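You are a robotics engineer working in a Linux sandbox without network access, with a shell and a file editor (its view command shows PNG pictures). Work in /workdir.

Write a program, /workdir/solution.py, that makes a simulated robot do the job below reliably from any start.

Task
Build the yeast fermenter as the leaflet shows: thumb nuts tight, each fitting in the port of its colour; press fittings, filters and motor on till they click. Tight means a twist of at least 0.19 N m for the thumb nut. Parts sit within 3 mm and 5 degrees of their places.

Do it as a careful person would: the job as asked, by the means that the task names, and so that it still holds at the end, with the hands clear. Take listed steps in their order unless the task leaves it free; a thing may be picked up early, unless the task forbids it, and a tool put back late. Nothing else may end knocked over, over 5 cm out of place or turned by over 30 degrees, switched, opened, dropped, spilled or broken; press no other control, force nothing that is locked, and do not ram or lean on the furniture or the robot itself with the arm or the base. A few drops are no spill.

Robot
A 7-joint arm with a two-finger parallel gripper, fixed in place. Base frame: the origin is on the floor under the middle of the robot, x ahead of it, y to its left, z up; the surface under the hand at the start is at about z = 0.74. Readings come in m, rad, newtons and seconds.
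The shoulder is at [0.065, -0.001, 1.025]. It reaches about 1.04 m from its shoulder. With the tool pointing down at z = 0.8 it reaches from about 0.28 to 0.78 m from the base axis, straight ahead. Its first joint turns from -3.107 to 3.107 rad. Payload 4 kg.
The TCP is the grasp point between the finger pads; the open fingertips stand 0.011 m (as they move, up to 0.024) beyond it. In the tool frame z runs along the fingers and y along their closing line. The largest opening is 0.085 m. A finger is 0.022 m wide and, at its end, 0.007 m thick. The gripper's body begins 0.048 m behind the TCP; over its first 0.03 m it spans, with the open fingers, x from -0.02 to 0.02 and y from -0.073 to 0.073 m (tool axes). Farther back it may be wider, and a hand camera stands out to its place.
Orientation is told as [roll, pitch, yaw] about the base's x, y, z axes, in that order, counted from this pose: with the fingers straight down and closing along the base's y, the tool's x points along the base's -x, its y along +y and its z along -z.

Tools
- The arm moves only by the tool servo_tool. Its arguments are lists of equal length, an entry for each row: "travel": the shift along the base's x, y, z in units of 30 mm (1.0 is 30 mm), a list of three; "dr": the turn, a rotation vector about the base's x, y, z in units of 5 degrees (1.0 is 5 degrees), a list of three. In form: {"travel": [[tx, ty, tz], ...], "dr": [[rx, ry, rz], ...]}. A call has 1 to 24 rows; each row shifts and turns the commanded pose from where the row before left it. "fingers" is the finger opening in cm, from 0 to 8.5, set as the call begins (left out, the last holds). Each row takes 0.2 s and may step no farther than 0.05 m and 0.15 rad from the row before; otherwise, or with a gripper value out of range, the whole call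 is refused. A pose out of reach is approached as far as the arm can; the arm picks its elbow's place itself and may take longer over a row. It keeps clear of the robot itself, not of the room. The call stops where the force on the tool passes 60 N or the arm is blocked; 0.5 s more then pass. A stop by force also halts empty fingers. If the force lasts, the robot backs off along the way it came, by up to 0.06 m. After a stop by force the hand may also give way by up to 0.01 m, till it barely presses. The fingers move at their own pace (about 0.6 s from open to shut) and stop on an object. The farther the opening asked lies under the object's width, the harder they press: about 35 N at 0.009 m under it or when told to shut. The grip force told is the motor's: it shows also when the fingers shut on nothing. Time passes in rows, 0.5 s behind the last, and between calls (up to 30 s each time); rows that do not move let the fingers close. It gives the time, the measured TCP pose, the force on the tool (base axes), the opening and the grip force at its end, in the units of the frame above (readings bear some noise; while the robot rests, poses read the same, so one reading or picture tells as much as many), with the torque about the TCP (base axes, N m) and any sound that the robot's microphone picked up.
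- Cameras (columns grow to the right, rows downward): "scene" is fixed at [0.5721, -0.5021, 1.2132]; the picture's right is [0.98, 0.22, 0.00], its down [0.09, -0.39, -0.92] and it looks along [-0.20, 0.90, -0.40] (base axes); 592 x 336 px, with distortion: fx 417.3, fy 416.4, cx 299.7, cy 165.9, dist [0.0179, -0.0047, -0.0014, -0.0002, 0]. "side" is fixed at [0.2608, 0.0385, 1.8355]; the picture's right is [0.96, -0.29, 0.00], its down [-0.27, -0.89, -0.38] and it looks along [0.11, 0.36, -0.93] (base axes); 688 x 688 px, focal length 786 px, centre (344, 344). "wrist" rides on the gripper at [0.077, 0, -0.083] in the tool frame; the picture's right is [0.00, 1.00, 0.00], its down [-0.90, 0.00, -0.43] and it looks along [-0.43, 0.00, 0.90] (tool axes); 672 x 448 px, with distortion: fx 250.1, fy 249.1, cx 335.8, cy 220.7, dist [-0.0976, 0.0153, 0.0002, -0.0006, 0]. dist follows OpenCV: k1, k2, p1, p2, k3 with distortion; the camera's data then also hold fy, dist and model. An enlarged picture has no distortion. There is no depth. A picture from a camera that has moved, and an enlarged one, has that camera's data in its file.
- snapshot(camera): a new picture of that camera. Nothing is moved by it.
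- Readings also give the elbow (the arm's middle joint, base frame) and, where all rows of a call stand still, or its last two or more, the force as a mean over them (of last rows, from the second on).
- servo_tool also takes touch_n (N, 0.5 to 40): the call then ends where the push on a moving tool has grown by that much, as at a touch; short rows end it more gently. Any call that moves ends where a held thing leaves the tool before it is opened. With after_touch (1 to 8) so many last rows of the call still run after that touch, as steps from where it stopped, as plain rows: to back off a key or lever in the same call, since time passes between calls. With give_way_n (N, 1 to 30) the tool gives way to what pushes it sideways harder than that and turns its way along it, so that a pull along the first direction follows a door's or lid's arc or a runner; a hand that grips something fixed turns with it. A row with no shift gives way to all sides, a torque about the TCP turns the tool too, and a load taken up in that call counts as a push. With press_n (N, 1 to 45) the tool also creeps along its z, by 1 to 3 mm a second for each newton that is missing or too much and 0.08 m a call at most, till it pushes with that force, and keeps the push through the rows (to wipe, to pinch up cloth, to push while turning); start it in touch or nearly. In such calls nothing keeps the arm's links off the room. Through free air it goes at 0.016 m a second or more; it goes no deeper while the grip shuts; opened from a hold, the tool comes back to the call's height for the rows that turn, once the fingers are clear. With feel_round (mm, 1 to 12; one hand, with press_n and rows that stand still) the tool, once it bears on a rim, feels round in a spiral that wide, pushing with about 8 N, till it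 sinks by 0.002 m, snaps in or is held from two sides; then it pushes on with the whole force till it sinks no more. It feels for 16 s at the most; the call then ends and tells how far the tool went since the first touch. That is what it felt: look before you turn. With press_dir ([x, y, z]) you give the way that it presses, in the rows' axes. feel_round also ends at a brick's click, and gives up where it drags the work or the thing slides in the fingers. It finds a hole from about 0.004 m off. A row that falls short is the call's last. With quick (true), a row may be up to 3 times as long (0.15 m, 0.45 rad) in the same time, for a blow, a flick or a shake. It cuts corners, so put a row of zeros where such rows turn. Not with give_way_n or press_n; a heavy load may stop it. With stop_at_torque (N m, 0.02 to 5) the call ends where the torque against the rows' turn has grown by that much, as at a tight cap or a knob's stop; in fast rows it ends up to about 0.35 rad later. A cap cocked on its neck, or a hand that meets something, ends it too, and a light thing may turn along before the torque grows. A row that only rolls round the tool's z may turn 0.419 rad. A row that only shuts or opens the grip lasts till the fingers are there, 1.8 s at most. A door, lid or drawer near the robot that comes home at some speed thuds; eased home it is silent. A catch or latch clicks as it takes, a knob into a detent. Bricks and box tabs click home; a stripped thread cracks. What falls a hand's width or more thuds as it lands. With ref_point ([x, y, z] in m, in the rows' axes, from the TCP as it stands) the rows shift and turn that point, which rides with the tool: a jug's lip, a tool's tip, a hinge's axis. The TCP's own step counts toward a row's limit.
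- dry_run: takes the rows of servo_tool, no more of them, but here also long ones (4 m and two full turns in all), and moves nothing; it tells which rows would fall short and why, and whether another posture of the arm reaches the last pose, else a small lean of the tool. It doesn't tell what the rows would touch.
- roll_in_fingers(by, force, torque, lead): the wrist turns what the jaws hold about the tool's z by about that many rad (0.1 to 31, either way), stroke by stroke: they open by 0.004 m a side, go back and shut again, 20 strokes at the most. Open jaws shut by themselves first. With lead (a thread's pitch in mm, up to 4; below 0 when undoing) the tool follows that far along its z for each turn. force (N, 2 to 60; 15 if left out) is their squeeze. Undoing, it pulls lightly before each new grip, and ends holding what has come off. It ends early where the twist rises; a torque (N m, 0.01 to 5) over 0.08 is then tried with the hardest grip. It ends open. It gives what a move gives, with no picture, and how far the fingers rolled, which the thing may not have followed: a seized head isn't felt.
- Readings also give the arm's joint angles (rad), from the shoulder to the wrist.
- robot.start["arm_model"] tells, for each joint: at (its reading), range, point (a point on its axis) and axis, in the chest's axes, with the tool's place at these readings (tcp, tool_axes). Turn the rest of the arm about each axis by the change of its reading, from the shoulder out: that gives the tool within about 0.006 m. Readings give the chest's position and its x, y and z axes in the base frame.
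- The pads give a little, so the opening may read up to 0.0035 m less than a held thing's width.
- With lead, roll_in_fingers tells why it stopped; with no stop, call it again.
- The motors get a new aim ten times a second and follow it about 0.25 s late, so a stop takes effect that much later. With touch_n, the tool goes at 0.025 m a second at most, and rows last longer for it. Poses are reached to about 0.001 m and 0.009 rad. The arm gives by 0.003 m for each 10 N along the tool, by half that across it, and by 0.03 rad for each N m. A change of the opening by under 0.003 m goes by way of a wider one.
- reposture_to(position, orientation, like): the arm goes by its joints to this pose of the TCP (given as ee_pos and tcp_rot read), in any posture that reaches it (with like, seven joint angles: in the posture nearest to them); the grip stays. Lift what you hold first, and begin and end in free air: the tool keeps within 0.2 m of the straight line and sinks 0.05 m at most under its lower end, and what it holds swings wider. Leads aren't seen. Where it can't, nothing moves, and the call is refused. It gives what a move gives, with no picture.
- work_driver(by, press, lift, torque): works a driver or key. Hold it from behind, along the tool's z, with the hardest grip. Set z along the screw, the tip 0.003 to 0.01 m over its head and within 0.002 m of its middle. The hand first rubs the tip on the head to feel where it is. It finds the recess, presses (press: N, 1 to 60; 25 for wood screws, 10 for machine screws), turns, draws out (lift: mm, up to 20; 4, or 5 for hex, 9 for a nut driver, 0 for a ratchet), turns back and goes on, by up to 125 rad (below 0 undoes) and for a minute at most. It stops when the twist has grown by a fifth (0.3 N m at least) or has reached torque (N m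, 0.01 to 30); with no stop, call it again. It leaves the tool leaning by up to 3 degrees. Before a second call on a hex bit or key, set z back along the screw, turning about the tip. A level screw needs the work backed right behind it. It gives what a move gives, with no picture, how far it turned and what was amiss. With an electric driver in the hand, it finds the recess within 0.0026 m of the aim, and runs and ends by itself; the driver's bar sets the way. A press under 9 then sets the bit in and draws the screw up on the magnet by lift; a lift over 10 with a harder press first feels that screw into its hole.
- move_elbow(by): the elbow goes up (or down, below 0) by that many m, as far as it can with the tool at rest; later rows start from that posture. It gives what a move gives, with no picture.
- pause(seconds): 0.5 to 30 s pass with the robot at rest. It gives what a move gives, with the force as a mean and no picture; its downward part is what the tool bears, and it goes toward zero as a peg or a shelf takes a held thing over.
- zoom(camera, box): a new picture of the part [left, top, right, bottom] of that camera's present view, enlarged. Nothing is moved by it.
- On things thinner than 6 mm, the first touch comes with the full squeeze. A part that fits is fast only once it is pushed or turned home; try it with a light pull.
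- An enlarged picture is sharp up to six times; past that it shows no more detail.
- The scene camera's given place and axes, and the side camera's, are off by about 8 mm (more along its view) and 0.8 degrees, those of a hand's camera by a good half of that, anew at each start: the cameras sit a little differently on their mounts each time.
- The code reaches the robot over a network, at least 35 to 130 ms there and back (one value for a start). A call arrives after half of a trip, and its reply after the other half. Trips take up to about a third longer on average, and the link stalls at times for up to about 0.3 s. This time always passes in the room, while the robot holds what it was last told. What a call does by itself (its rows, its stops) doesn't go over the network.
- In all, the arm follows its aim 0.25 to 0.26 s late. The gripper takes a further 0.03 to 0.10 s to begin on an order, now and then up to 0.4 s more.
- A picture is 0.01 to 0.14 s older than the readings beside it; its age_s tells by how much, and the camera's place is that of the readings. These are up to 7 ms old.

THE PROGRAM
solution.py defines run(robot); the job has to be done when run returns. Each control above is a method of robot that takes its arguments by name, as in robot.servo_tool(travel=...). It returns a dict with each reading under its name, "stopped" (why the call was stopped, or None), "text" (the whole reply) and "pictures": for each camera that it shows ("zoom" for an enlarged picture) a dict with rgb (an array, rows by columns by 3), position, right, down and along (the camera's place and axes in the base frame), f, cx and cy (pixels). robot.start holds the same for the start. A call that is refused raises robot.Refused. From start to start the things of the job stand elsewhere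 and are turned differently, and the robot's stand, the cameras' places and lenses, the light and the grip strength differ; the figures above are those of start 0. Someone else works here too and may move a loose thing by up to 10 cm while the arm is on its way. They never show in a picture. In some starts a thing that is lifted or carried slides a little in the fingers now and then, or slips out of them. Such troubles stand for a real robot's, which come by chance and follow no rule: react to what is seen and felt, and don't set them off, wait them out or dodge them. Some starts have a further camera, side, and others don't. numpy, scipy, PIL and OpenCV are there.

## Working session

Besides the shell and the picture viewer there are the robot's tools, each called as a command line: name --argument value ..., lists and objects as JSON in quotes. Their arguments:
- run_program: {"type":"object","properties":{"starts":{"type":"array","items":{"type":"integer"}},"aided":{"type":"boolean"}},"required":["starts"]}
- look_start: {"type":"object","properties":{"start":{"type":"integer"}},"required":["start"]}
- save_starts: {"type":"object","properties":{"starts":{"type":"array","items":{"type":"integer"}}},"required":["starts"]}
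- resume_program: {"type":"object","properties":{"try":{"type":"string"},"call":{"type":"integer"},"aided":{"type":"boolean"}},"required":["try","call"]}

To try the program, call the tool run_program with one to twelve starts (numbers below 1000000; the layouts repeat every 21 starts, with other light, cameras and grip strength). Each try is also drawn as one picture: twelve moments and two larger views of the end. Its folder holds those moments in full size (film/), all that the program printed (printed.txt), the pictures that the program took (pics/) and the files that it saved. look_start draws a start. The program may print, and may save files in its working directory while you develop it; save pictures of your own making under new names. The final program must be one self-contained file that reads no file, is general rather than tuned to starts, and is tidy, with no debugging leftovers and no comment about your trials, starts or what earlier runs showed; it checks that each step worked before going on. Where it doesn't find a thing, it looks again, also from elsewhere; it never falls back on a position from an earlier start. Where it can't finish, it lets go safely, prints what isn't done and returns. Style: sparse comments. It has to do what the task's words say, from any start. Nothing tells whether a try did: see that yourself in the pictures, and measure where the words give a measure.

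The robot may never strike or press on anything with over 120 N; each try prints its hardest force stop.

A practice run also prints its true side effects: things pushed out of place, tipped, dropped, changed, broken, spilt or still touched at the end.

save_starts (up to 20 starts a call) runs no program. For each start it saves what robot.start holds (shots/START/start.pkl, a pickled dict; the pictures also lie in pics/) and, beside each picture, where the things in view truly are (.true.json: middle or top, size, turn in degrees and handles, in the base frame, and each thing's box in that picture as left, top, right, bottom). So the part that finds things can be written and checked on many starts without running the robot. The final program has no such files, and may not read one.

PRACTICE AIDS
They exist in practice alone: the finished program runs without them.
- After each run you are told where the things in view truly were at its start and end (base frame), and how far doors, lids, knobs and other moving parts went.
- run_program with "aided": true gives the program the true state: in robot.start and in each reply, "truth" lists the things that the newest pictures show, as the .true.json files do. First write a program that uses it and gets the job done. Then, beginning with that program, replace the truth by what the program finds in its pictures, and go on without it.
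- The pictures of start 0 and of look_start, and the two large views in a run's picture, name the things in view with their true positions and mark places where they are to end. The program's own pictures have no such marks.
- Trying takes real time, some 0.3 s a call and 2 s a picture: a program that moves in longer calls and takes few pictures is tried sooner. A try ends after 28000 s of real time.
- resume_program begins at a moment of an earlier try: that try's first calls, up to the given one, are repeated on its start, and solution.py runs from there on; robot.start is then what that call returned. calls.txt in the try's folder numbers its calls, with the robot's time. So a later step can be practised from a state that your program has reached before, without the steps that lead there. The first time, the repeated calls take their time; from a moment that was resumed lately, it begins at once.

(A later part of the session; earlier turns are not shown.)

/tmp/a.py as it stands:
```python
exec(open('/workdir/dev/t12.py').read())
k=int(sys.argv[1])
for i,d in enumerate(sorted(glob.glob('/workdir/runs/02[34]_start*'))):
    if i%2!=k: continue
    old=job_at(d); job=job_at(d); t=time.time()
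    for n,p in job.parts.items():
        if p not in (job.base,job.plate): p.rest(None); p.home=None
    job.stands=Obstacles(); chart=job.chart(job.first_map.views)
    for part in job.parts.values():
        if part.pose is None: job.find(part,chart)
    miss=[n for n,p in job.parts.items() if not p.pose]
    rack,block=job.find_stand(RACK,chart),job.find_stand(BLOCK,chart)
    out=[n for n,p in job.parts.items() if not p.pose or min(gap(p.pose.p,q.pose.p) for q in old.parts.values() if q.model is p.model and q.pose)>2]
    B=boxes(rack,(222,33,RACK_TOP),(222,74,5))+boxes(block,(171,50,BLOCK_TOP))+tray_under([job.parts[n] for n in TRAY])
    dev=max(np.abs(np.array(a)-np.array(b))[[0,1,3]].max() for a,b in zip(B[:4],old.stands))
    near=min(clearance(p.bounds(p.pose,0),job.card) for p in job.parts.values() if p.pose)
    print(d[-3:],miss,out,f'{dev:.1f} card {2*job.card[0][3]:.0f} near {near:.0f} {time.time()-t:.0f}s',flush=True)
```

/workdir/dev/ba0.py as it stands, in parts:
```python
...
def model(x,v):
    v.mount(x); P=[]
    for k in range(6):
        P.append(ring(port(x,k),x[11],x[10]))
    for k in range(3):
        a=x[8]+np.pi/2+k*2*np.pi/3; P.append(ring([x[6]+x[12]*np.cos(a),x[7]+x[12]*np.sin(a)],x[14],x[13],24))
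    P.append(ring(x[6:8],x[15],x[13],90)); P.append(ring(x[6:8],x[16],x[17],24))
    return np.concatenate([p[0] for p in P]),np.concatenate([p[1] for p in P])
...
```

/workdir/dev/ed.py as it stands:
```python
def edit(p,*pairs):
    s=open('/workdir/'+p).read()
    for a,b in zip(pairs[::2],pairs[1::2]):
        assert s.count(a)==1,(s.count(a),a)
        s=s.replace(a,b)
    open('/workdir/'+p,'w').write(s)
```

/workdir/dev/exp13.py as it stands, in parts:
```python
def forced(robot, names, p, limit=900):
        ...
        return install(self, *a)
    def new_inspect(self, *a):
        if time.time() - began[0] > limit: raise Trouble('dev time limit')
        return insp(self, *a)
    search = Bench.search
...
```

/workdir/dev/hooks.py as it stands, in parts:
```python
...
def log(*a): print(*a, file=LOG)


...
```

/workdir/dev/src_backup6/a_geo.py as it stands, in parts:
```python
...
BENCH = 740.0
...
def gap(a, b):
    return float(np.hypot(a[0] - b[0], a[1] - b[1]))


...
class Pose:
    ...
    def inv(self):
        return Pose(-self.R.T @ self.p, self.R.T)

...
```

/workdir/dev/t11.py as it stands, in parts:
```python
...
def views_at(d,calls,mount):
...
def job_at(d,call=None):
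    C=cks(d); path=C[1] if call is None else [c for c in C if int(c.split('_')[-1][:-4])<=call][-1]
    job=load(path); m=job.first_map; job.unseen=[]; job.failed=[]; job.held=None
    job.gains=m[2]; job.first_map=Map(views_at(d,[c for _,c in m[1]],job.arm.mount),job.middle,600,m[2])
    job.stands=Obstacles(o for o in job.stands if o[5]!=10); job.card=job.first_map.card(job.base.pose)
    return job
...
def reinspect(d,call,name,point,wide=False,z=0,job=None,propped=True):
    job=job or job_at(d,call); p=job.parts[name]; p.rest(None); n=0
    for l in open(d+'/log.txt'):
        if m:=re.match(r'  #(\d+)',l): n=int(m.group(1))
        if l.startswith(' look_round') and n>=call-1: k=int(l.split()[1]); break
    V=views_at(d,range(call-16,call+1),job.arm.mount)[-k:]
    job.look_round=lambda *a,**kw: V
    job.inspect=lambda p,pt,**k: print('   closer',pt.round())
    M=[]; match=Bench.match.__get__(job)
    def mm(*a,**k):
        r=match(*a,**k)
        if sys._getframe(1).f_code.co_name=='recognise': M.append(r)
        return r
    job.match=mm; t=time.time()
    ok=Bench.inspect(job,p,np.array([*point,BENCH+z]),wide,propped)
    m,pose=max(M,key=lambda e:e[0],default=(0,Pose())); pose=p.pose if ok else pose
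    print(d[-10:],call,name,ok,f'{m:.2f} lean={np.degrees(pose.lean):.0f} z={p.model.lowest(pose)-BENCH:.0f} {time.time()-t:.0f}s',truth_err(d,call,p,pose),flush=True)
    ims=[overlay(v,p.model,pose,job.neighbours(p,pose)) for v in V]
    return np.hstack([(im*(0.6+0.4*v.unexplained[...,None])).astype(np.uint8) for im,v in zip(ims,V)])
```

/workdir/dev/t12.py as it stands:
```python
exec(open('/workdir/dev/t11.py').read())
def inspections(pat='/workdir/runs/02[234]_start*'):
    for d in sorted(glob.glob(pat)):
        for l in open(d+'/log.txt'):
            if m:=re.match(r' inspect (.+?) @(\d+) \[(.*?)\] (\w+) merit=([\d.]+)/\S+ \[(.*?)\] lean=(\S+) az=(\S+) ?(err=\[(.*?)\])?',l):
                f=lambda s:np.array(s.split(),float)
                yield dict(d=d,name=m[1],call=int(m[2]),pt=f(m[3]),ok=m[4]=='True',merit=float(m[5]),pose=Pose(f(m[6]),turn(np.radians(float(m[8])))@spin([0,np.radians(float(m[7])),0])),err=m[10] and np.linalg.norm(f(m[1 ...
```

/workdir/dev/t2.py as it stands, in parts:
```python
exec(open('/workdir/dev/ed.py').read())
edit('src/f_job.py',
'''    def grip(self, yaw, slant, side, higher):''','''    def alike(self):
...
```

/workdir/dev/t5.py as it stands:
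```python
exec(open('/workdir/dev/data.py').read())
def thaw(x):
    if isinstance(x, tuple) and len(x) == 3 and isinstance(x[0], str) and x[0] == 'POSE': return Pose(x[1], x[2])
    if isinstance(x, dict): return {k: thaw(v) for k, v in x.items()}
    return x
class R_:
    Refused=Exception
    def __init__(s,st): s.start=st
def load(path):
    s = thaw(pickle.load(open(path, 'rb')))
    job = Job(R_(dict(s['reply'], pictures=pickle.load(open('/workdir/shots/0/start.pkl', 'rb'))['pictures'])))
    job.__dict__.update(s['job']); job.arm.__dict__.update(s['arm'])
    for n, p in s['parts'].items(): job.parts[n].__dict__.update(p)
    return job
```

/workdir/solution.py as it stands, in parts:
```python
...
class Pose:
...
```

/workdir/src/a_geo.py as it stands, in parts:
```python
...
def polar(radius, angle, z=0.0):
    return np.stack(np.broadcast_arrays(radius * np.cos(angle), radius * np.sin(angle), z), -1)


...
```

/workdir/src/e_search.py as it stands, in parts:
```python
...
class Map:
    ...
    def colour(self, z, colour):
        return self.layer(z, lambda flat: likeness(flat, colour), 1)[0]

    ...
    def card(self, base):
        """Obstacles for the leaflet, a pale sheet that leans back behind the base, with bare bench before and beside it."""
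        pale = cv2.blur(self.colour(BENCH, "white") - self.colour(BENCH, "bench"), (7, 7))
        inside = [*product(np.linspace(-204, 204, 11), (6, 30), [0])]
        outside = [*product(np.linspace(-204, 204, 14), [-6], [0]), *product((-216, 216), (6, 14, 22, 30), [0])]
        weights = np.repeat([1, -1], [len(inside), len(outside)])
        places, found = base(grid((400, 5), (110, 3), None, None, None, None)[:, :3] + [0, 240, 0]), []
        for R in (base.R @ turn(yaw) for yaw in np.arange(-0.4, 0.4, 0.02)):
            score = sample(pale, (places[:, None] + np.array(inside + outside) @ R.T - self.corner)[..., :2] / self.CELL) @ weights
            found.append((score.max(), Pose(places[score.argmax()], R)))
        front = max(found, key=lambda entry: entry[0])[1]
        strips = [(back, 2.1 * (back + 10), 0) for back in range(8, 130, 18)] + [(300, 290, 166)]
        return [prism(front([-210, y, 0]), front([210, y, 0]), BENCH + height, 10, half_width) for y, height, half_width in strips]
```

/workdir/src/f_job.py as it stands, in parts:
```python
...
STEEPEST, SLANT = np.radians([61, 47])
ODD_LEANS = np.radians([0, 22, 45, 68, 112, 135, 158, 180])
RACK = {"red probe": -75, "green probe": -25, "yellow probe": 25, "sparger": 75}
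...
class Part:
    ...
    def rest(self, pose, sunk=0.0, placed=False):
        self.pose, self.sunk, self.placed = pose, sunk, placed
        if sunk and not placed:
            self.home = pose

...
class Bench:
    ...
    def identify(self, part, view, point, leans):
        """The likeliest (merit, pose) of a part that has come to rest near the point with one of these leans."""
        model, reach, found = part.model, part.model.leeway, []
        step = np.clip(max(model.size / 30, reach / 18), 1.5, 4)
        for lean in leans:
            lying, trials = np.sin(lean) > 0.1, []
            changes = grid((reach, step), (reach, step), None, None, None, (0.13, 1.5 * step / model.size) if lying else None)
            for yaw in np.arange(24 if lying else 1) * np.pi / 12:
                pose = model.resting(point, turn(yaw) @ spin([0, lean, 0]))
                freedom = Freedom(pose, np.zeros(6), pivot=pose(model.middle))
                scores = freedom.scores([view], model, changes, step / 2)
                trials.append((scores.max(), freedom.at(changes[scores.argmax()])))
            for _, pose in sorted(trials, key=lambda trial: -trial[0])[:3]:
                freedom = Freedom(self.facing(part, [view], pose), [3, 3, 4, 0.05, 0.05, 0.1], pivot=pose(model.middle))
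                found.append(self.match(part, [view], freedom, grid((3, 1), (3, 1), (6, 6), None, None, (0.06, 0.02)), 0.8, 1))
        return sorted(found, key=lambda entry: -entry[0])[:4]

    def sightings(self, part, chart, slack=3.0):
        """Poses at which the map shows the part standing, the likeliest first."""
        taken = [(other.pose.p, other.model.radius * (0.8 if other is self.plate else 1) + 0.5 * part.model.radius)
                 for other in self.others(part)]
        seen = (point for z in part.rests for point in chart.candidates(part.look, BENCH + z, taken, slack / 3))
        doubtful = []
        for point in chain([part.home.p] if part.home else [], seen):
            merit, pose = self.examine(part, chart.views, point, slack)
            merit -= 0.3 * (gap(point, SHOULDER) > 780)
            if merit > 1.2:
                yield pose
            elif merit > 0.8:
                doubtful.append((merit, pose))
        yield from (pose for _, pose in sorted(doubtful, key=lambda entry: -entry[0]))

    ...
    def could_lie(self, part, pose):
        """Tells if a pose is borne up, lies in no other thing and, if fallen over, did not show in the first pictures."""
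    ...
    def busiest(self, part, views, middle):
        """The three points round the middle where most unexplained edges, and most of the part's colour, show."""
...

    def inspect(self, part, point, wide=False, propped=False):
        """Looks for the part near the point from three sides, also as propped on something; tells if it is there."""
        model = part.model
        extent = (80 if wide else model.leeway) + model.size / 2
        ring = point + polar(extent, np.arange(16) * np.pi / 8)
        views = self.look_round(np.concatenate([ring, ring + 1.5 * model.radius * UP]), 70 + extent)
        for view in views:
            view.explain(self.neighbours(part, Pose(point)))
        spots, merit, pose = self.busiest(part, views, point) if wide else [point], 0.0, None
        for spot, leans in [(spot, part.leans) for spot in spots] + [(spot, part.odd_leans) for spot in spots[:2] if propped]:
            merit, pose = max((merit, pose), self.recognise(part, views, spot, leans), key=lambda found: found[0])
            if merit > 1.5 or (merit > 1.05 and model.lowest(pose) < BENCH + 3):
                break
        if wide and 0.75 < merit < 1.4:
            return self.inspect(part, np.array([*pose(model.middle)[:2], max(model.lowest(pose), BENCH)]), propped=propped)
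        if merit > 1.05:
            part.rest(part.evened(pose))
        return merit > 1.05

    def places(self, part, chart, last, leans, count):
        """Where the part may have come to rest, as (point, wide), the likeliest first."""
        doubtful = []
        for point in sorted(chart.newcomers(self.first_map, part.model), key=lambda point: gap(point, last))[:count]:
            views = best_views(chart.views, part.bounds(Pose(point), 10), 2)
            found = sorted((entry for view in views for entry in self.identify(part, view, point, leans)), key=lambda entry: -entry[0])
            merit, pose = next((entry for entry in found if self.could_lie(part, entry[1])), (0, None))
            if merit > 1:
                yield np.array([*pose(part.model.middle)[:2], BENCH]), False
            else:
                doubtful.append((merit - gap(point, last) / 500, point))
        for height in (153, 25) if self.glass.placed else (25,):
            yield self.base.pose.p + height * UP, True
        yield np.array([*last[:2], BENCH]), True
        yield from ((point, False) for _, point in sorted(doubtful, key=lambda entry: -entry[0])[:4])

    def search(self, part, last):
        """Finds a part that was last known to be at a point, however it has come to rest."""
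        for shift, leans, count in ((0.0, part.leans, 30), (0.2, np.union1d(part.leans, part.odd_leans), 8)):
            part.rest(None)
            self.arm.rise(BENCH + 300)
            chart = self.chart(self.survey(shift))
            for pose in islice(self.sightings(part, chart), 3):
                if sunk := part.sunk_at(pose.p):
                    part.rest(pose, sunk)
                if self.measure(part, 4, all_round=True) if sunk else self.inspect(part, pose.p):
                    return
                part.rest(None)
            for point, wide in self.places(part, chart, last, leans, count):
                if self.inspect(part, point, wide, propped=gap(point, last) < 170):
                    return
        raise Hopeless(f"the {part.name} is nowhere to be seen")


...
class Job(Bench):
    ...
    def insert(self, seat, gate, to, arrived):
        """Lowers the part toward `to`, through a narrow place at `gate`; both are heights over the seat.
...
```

View /tmp/a.png

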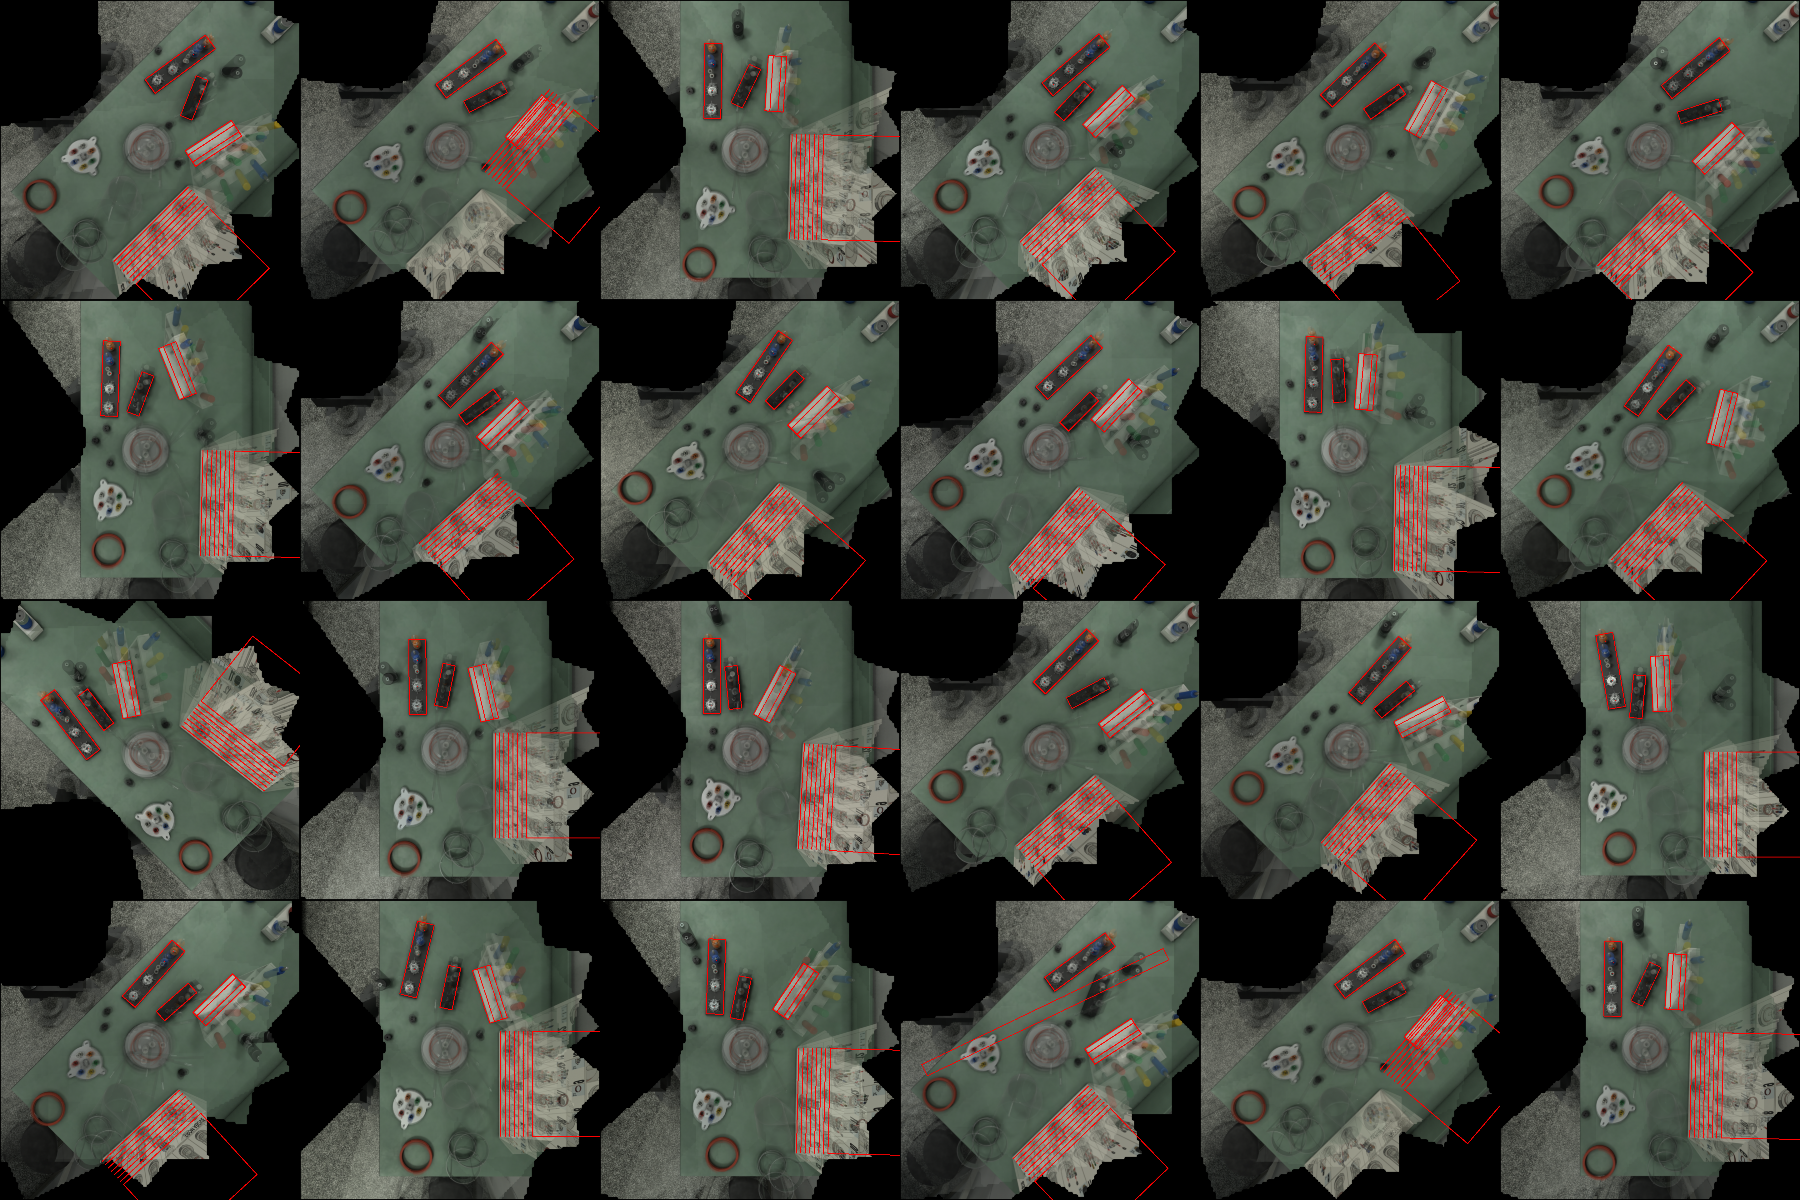

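```bash
cd /workdir; cat > /tmp/c.py <<'EOF'
exec(open('/workdir/dev/t11.py').read())
ims=[]
for s in ('101','118','105'):
    d=glob.glob(f'/workdir/runs/02[34]_start{s}')[0]; job=job_at(d); ch=job.first_map
    pale = cv2.blur(ch.colour(BENCH, "white") - ch.colour(BENCH, "bench"), (7, 7))
    ims.append(cv2.resize(np.uint8(127+127*pale),(600,600)))
cv2.imwrite('/tmp/a.png',np.hstack(ims))
EOF
python3 /tmp/c.py
```

```text
(no output)
```

View /tmp/a.png

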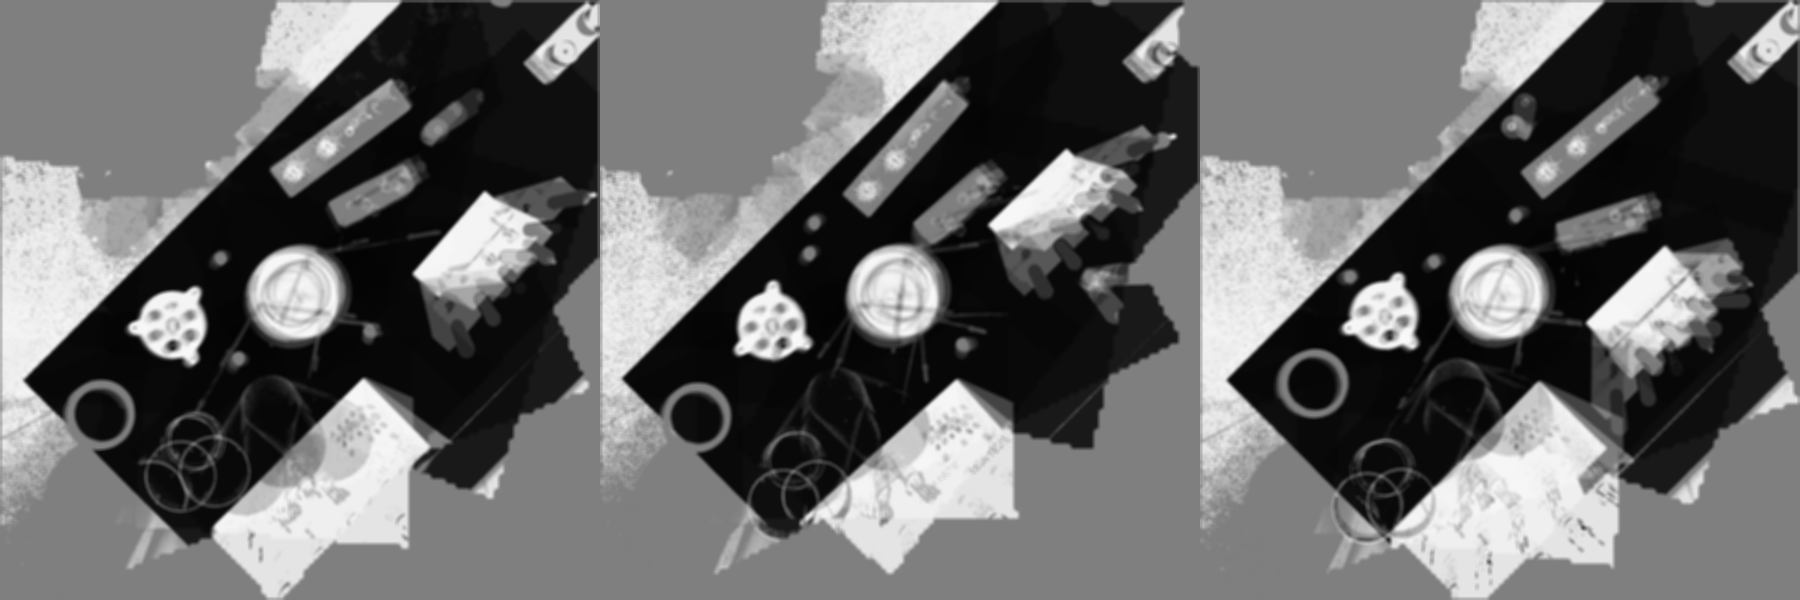

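```bash
cd /workdir; python3 - <<'EOF'
import sys; sys.path.insert(0,'/workdir/dev')
from ed import edit
edit('src/e_search.py','(6, 30), [0])]','(6, 20, 40, 70), [0])]')
EOF
cat > /tmp/c.py <<'EOF'
exec(open('/workdir/dev/t11.py').read())
k=int(sys.argv[1])
for d in sorted(glob.glob('/workdir/runs/02[34]_start*'))[k::2]:
    job=job_at(d); b=job.base.pose.inv(); o=job.card[0]; u=polar(o[3],o[2]); m=np.array([o[0],o[1],740]); print(d[-3:],b(m-u)[:2].round(),b(m+u)[:2].round())
EOF
(python3 /tmp/c.py 0 >/tmp/o0 2>&1 & python3 /tmp/c.py 1 >/tmp/o1 2>&1; wait; sort /tmp/o0 /tmp/o1 | tr '\n' ' '); (python3 /tmp/a.py 0 >/tmp/o0 2>&1 & python3 /tmp/a.py 1 >/tmp/o1 2>&1; wait; echo; sort /tmp/o0 /tmp/o1 | grep -v "\[\] \[\] 0.. card 420 near 30")
```

```text
100 [-415.  230.] [  5. 230.] 101 [-445.  227.] [-25. 227.] 102 [-355.  181.] [ 65. 189.] 103 [-345.  196.] [ 75. 204.] 104 [-435.  200.] [-17. 242.] 105 [-485.  194.] [-65. 194.] 106 [-420.  223.] [ -0. 231.] 107 [-385.  207.] [ 35. 223.] 108 [-434.  228.] [-15. 202.] 109 [-439.  237.] [-20. 211.] 110 [-480.  199.] [-60. 207.] 111 [-420.  223.] [  0. 207.] 112 [-433.  231.] [-16. 181.] 113 [-355.  203.] [ 65. 203.] 114 [-395.  211.] [ 24. 237.] 115 [-365.  199.] [ 54. 225.] 116 [-344.  208.] [ 75. 174.] 117 [-435.  239.] [-15. 239.] 118 [-455.  204.] [-35. 220.] 119 [-350.  227.] [ 70. 227.] 120 [-415.  208.] [  5. 216.] 121 [-415.  230.] [  5. 230.] 122 [-445.  227.] [-25. 227.] 123 [-355.  181.] [ 65. 189.] 
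109 [] ['plug'] 0.2 card 420 near 30 20s
110 [] ['plug'] 0.6 card 420 near 30 16s
113 [] [] 0.3 card 420 near 28 19s
116 ['yellow probe', 'sparger'] [] 0.7 card 420 near 30 24s
121 [] ['shaft'] 450.6 card 420 near 30 23s
```

```bash
cd /workdir; cat > /tmp/a.py <<'EOF'
exec(open('/workdir/dev/t12.py').read())
k=int(sys.argv[1]); E=[e for e in inspections("/workdir/runs/02[34]_start*") if e['ok'] and not (e['d'][-3:] in('121','123','117') and e['name']=='shaft') and not (e['d'][-3:]=='115' and e['call']>690)]
for e in E[k::2]:
    job=job_at(e['d'],e['call']); p=job.parts[e['name']]; c=e['pose'](p.model.middle)
    pt=e['pt'] if gap(e['pt'],c)<p.model.leeway else c[:2]
    print(f"{e['merit']:.2f}/{np.degrees(e['pose'].lean):.0f}",end=' ')
    reinspect(e['d'],e['call'],e['name'],pt,job=job,propped=False)
EOF
(timeout 560 python3 /tmp/a.py 0 >/tmp/o0 2>&1 & timeout 560 python3 /tmp/a.py 1 >/tmp/o1 2>&1; wait; cat /tmp/o0 /tmp/o1 | sed 's/._start//; s/(.*//' | awk '{printf "%s | ", $0} NR%2==0{print ""}')
```

```text
1.38/8 101 136 upper impeller True 1.37 lean=8 z=9 19s  | 1.99/0 103 148 glass True 1.98 lean=0 z=0 8s  | 
1.51/0 110 219 head plate True 1.51 lean=0 z=0 14s  | 1.41/88 112 512 green probe True 1.41 lean=88 z=0 13s  | 
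1.30/88 113 329 yellow probe True 1.28 lean=88 z=0 13s  | 1.16/0 113 600 plug True 1.17 lean=0 z=31 12s  | 
1.62/90 114 144 spacer True 1.61 lean=90 z=6 17s  | 2.90/9 114 301 gasket True 2.93 lean=9 z=0 7s  | 
1.38/0 114 441 head plate True 1.38 lean=0 z=0 12s  | 1.15/95 115 102 shaft True 1.15 lean=92 z=3 15s  | 
1.39/91 115 237 shaft True 1.40 lean=91 z=0 14s  | 1.48/0 115 429 lower impeller True 1.48 lean=0 z=8 19s  | 
2.26/0 116 210 gasket True 2.25 lean=0 z=0 5s  | 1.24/131 116 531 blue filter True 1.23 lean=131 z=8 32s  | 
1.49/0 117 507 cage True 1.49 lean=0 z=0 32s  | 3.02/9 118 185 gasket True 3.03 lean=8 z=0 5s  | 
1.40/89 118 360 yellow probe True 1.40 lean=90 z=0 14s  | 1.60/90 118 619 motor True 1.61 lean=90 z=0 20s  | 
1.65/0 119 175 spacer True 1.66 lean=0 z=7 13s  | 1.77/90 119 444 nut 3 True 1.77 lean=90 z=0 19s  | 
1.42/0 120 505 condenser False 0.48 lean=88 z=4 15s  | 1.51/90 120 766 motor True 1.48 lean=91 z=0 18s  | 
1.42/0 121 493 cage True 1.42 lean=0 z=0 31s  | 1.09/91 122 708 condenser True 1.10 lean=91 z=0 16s  | 
1.24/88 122 957 sparger True 1.24 lean=88 z=0 23s  | 1.30/16 123 501 lower impeller False 0.84 lean=116 z=-11 21s  | 
1.56/0 102 217 nut 1 True 1.55 lean=0 z=0 18s  | 1.25/90 104 332 green probe True 1.18 lean=88 z=0 17s  | 
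1.48/0 112 358 cage True 1.49 lean=0 z=0 26s  | 1.67/0 112 698 motor True 1.66 lean=0 z=0 26s  | 
1.54/89 113 412 green probe True 1.54 lean=89 z=0 20s  | 1.57/90 113 733 motor True 1.57 lean=90 z=0 16s  | 
1.43/0 114 242 cage True 1.43 lean=0 z=0 31s  | 1.55/0 114 359 head plate True 1.55 lean=0 z=0 13s  | 
1.34/177 114 502 nut 1 True 1.32 lean=179 z=0 17s  | 1.13/93 115 157 shaft True 1.12 lean=94 z=0 20s  | 
1.13/92 115 336 shaft True 1.17 lean=90 z=0 13s  | 2.04/0 115 686 glass True 2.05 lean=0 z=0 6s  | 
1.17/0 116 428 plug True 1.16 lean=0 z=30 15s  | 1.09/90 116 608 blue filter True 1.08 lean=90 z=0 32s  | 
1.51/0 117 952 nut 3 True 1.58 lean=0 z=0 15s  | 1.58/0 118 261 nut 1 True 1.62 lean=0 z=0 17s  | 
1.06/90 118 528 blue filter True 1.07 lean=90 z=0 48s  | 1.57/0 119 115 lower impeller True 1.57 lean=0 z=7 18s  | 
2.51/0 119 290 gasket True 2.51 lean=0 z=0 5s  | 1.54/87 120 308 red probe True 1.54 lean=87 z=0 10s  | 
1.20/90 120 682 blue filter True 1.20 lean=90 z=0 36s  | 1.39/89 121 368 spacer True 1.46 lean=89 z=0 14s  | 
1.45/90 122 314 yellow probe True 1.44 lean=90 z=0 16s  | 1.15/90 122 886 condenser True 1.15 lean=90 z=0 5s  | 
1.54/0 123 418 lower impeller True 1.54 lean=0 z=0 13s  | 
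```

```bash
cd /workdir; python3 - <<'EOF'
import sys; sys.path.insert(0,'/workdir/dev')
from ed import edit
edit('src/f_job.py','[0, 22, 45, 68, 112, 135, 158, 180]','[22, 45, 68, 112, 135, 158, 180]',
'near the point with one of these leans."""','near the point, upright or with one of these leans."""',
'''        for lean in leans:
            lying''','''        for lean in np.union1d(0.0, leans):
            lying''',
'def inspect(self, part, point, wide=False, propped=False):','def inspect(self, part, point, least, wide=False, propped=False):',
'(merit > 1.05 and model.lowest','(merit > least and model.lowest',
'BENCH)]), propped=propped)\n        if merit > 1.05:','BENCH)]), least, False, propped)\n        if merit > least:',
'return merit > 1.05','return merit > least',
'for shift, leans, count in ((0.0, part.leans, 30), (0.2, np.union1d(part.leans, part.odd_leans), 8)):',
'for shift, leans, count, least in ((0.0, part.leans, 30, 1.05), (0.2, [*part.leans, *part.odd_leans], 8, 0.93)):',
'self.inspect(part, pose.p):','self.inspect(part, pose.p, least):','self.inspect(part, point, wide, propped','self.inspect(part, point, least, wide, propped')
edit('dev/t11.py','BENCH+z]),wide','BENCH+z]),1.05,wide','lambda p,pt,**k','lambda p,pt,*a,**k')
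edit('dev/exp13.py','def new_inspect(self, *a):','def new_inspect(self, *a, **k):','return insp(self, *a)','return insp(self, *a, **k)')
EOF
cat > /tmp/a.py <<'EOF'
exec(open('/workdir/dev/t11.py').read())
d='/workdir/runs/024_start120'
reinspect(d,505,'condenser',[float(x) for x in re.search(r'@505 \[(.*?)\]',open(d+'/log.txt').read())[1].split()],propped=False)
d='/workdir/runs/024_start112'; job=job_at(d,100); p=job.parts['lower impeller']; p.rest(None)
V=[v for v in views_at(d,range(66,96),job.arm.mount)]; print([v.call for v in V])
chart=job.chart(V[-16:] if V[-1].call<95 else [v for v in V if v.call<95][-16:]); t=time.time()
print([(pt.round(),w) for pt,w in job.places(p,chart,np.array([243,-407,900.]),p.leans,30)],time.time()-t)
EOF
python3 /tmp/a.py; python3 dev/build.py dev/exp8.py
```

```text
4_start120 505 condenser True 1.40 lean=0 z=32 11s ('condense', array([-0.,  0., -0.]), 0)
[72, 73, 75, 76, 78, 79, 81, 82, 84, 85, 87, 88, 90, 91, 93, 94]
[(array([ 230., -434.,  740.]), False), (array([ 232., -431.,  740.]), False), (array([ 236., -428.,  740.]), False), (array([ 325., -382.,  765.]), True), (array([ 243., -407.,  740.]), True), (array([ 291., -470.,  740.]), False), (array([ 252., -479.,  740.]), False), (array([ 293., -441.,  740.]), False), (array([  45., -470.,  740.]), False)] 61.99594521522522
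```

```bash
cd /workdir; python3 - <<'EOF'
import sys; sys.path.insert(0,'/workdir/dev')
from ed import edit
edit('src/f_job.py','''        doubtful = []
        for point in sorted(chart.newcomers''','''        doubtful, offered = [], []
        for point in sorted(chart.newcomers''',
'''            merit, pose = next((entry for entry in found if self.could_lie(part, entry[1])), (0, None))
            if merit > 1:
                yield np.array([*pose(part.model.middle)[:2], BENCH]), False
''','''            merit, pose = next((entry for entry in found if self.could_lie(part, entry[1])), (0, Pose(point)))
            place = np.array([*pose(part.model.middle)[:2], BENCH])
            if merit > 1 and all(gap(place, other) > 15 for other in offered):
                offered.append(place)
                yield place, False
''',
'self.busiest(part, views, point) if wide else','self.busiest(part, views, point) if wide and views else')
EOF
python3 dev/build.py dev/exp8.py; python3 -c "
import importlib.util
s=importlib.util.spec_from_file_location('s','/workdir/solution.py'); import os; os.chdir('/tmp'); m=importlib.util.module_from_spec(s); s.loader.exec_module(m); print('ok')"; cp -r src dev/src_backup7
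```

```text
ok
```

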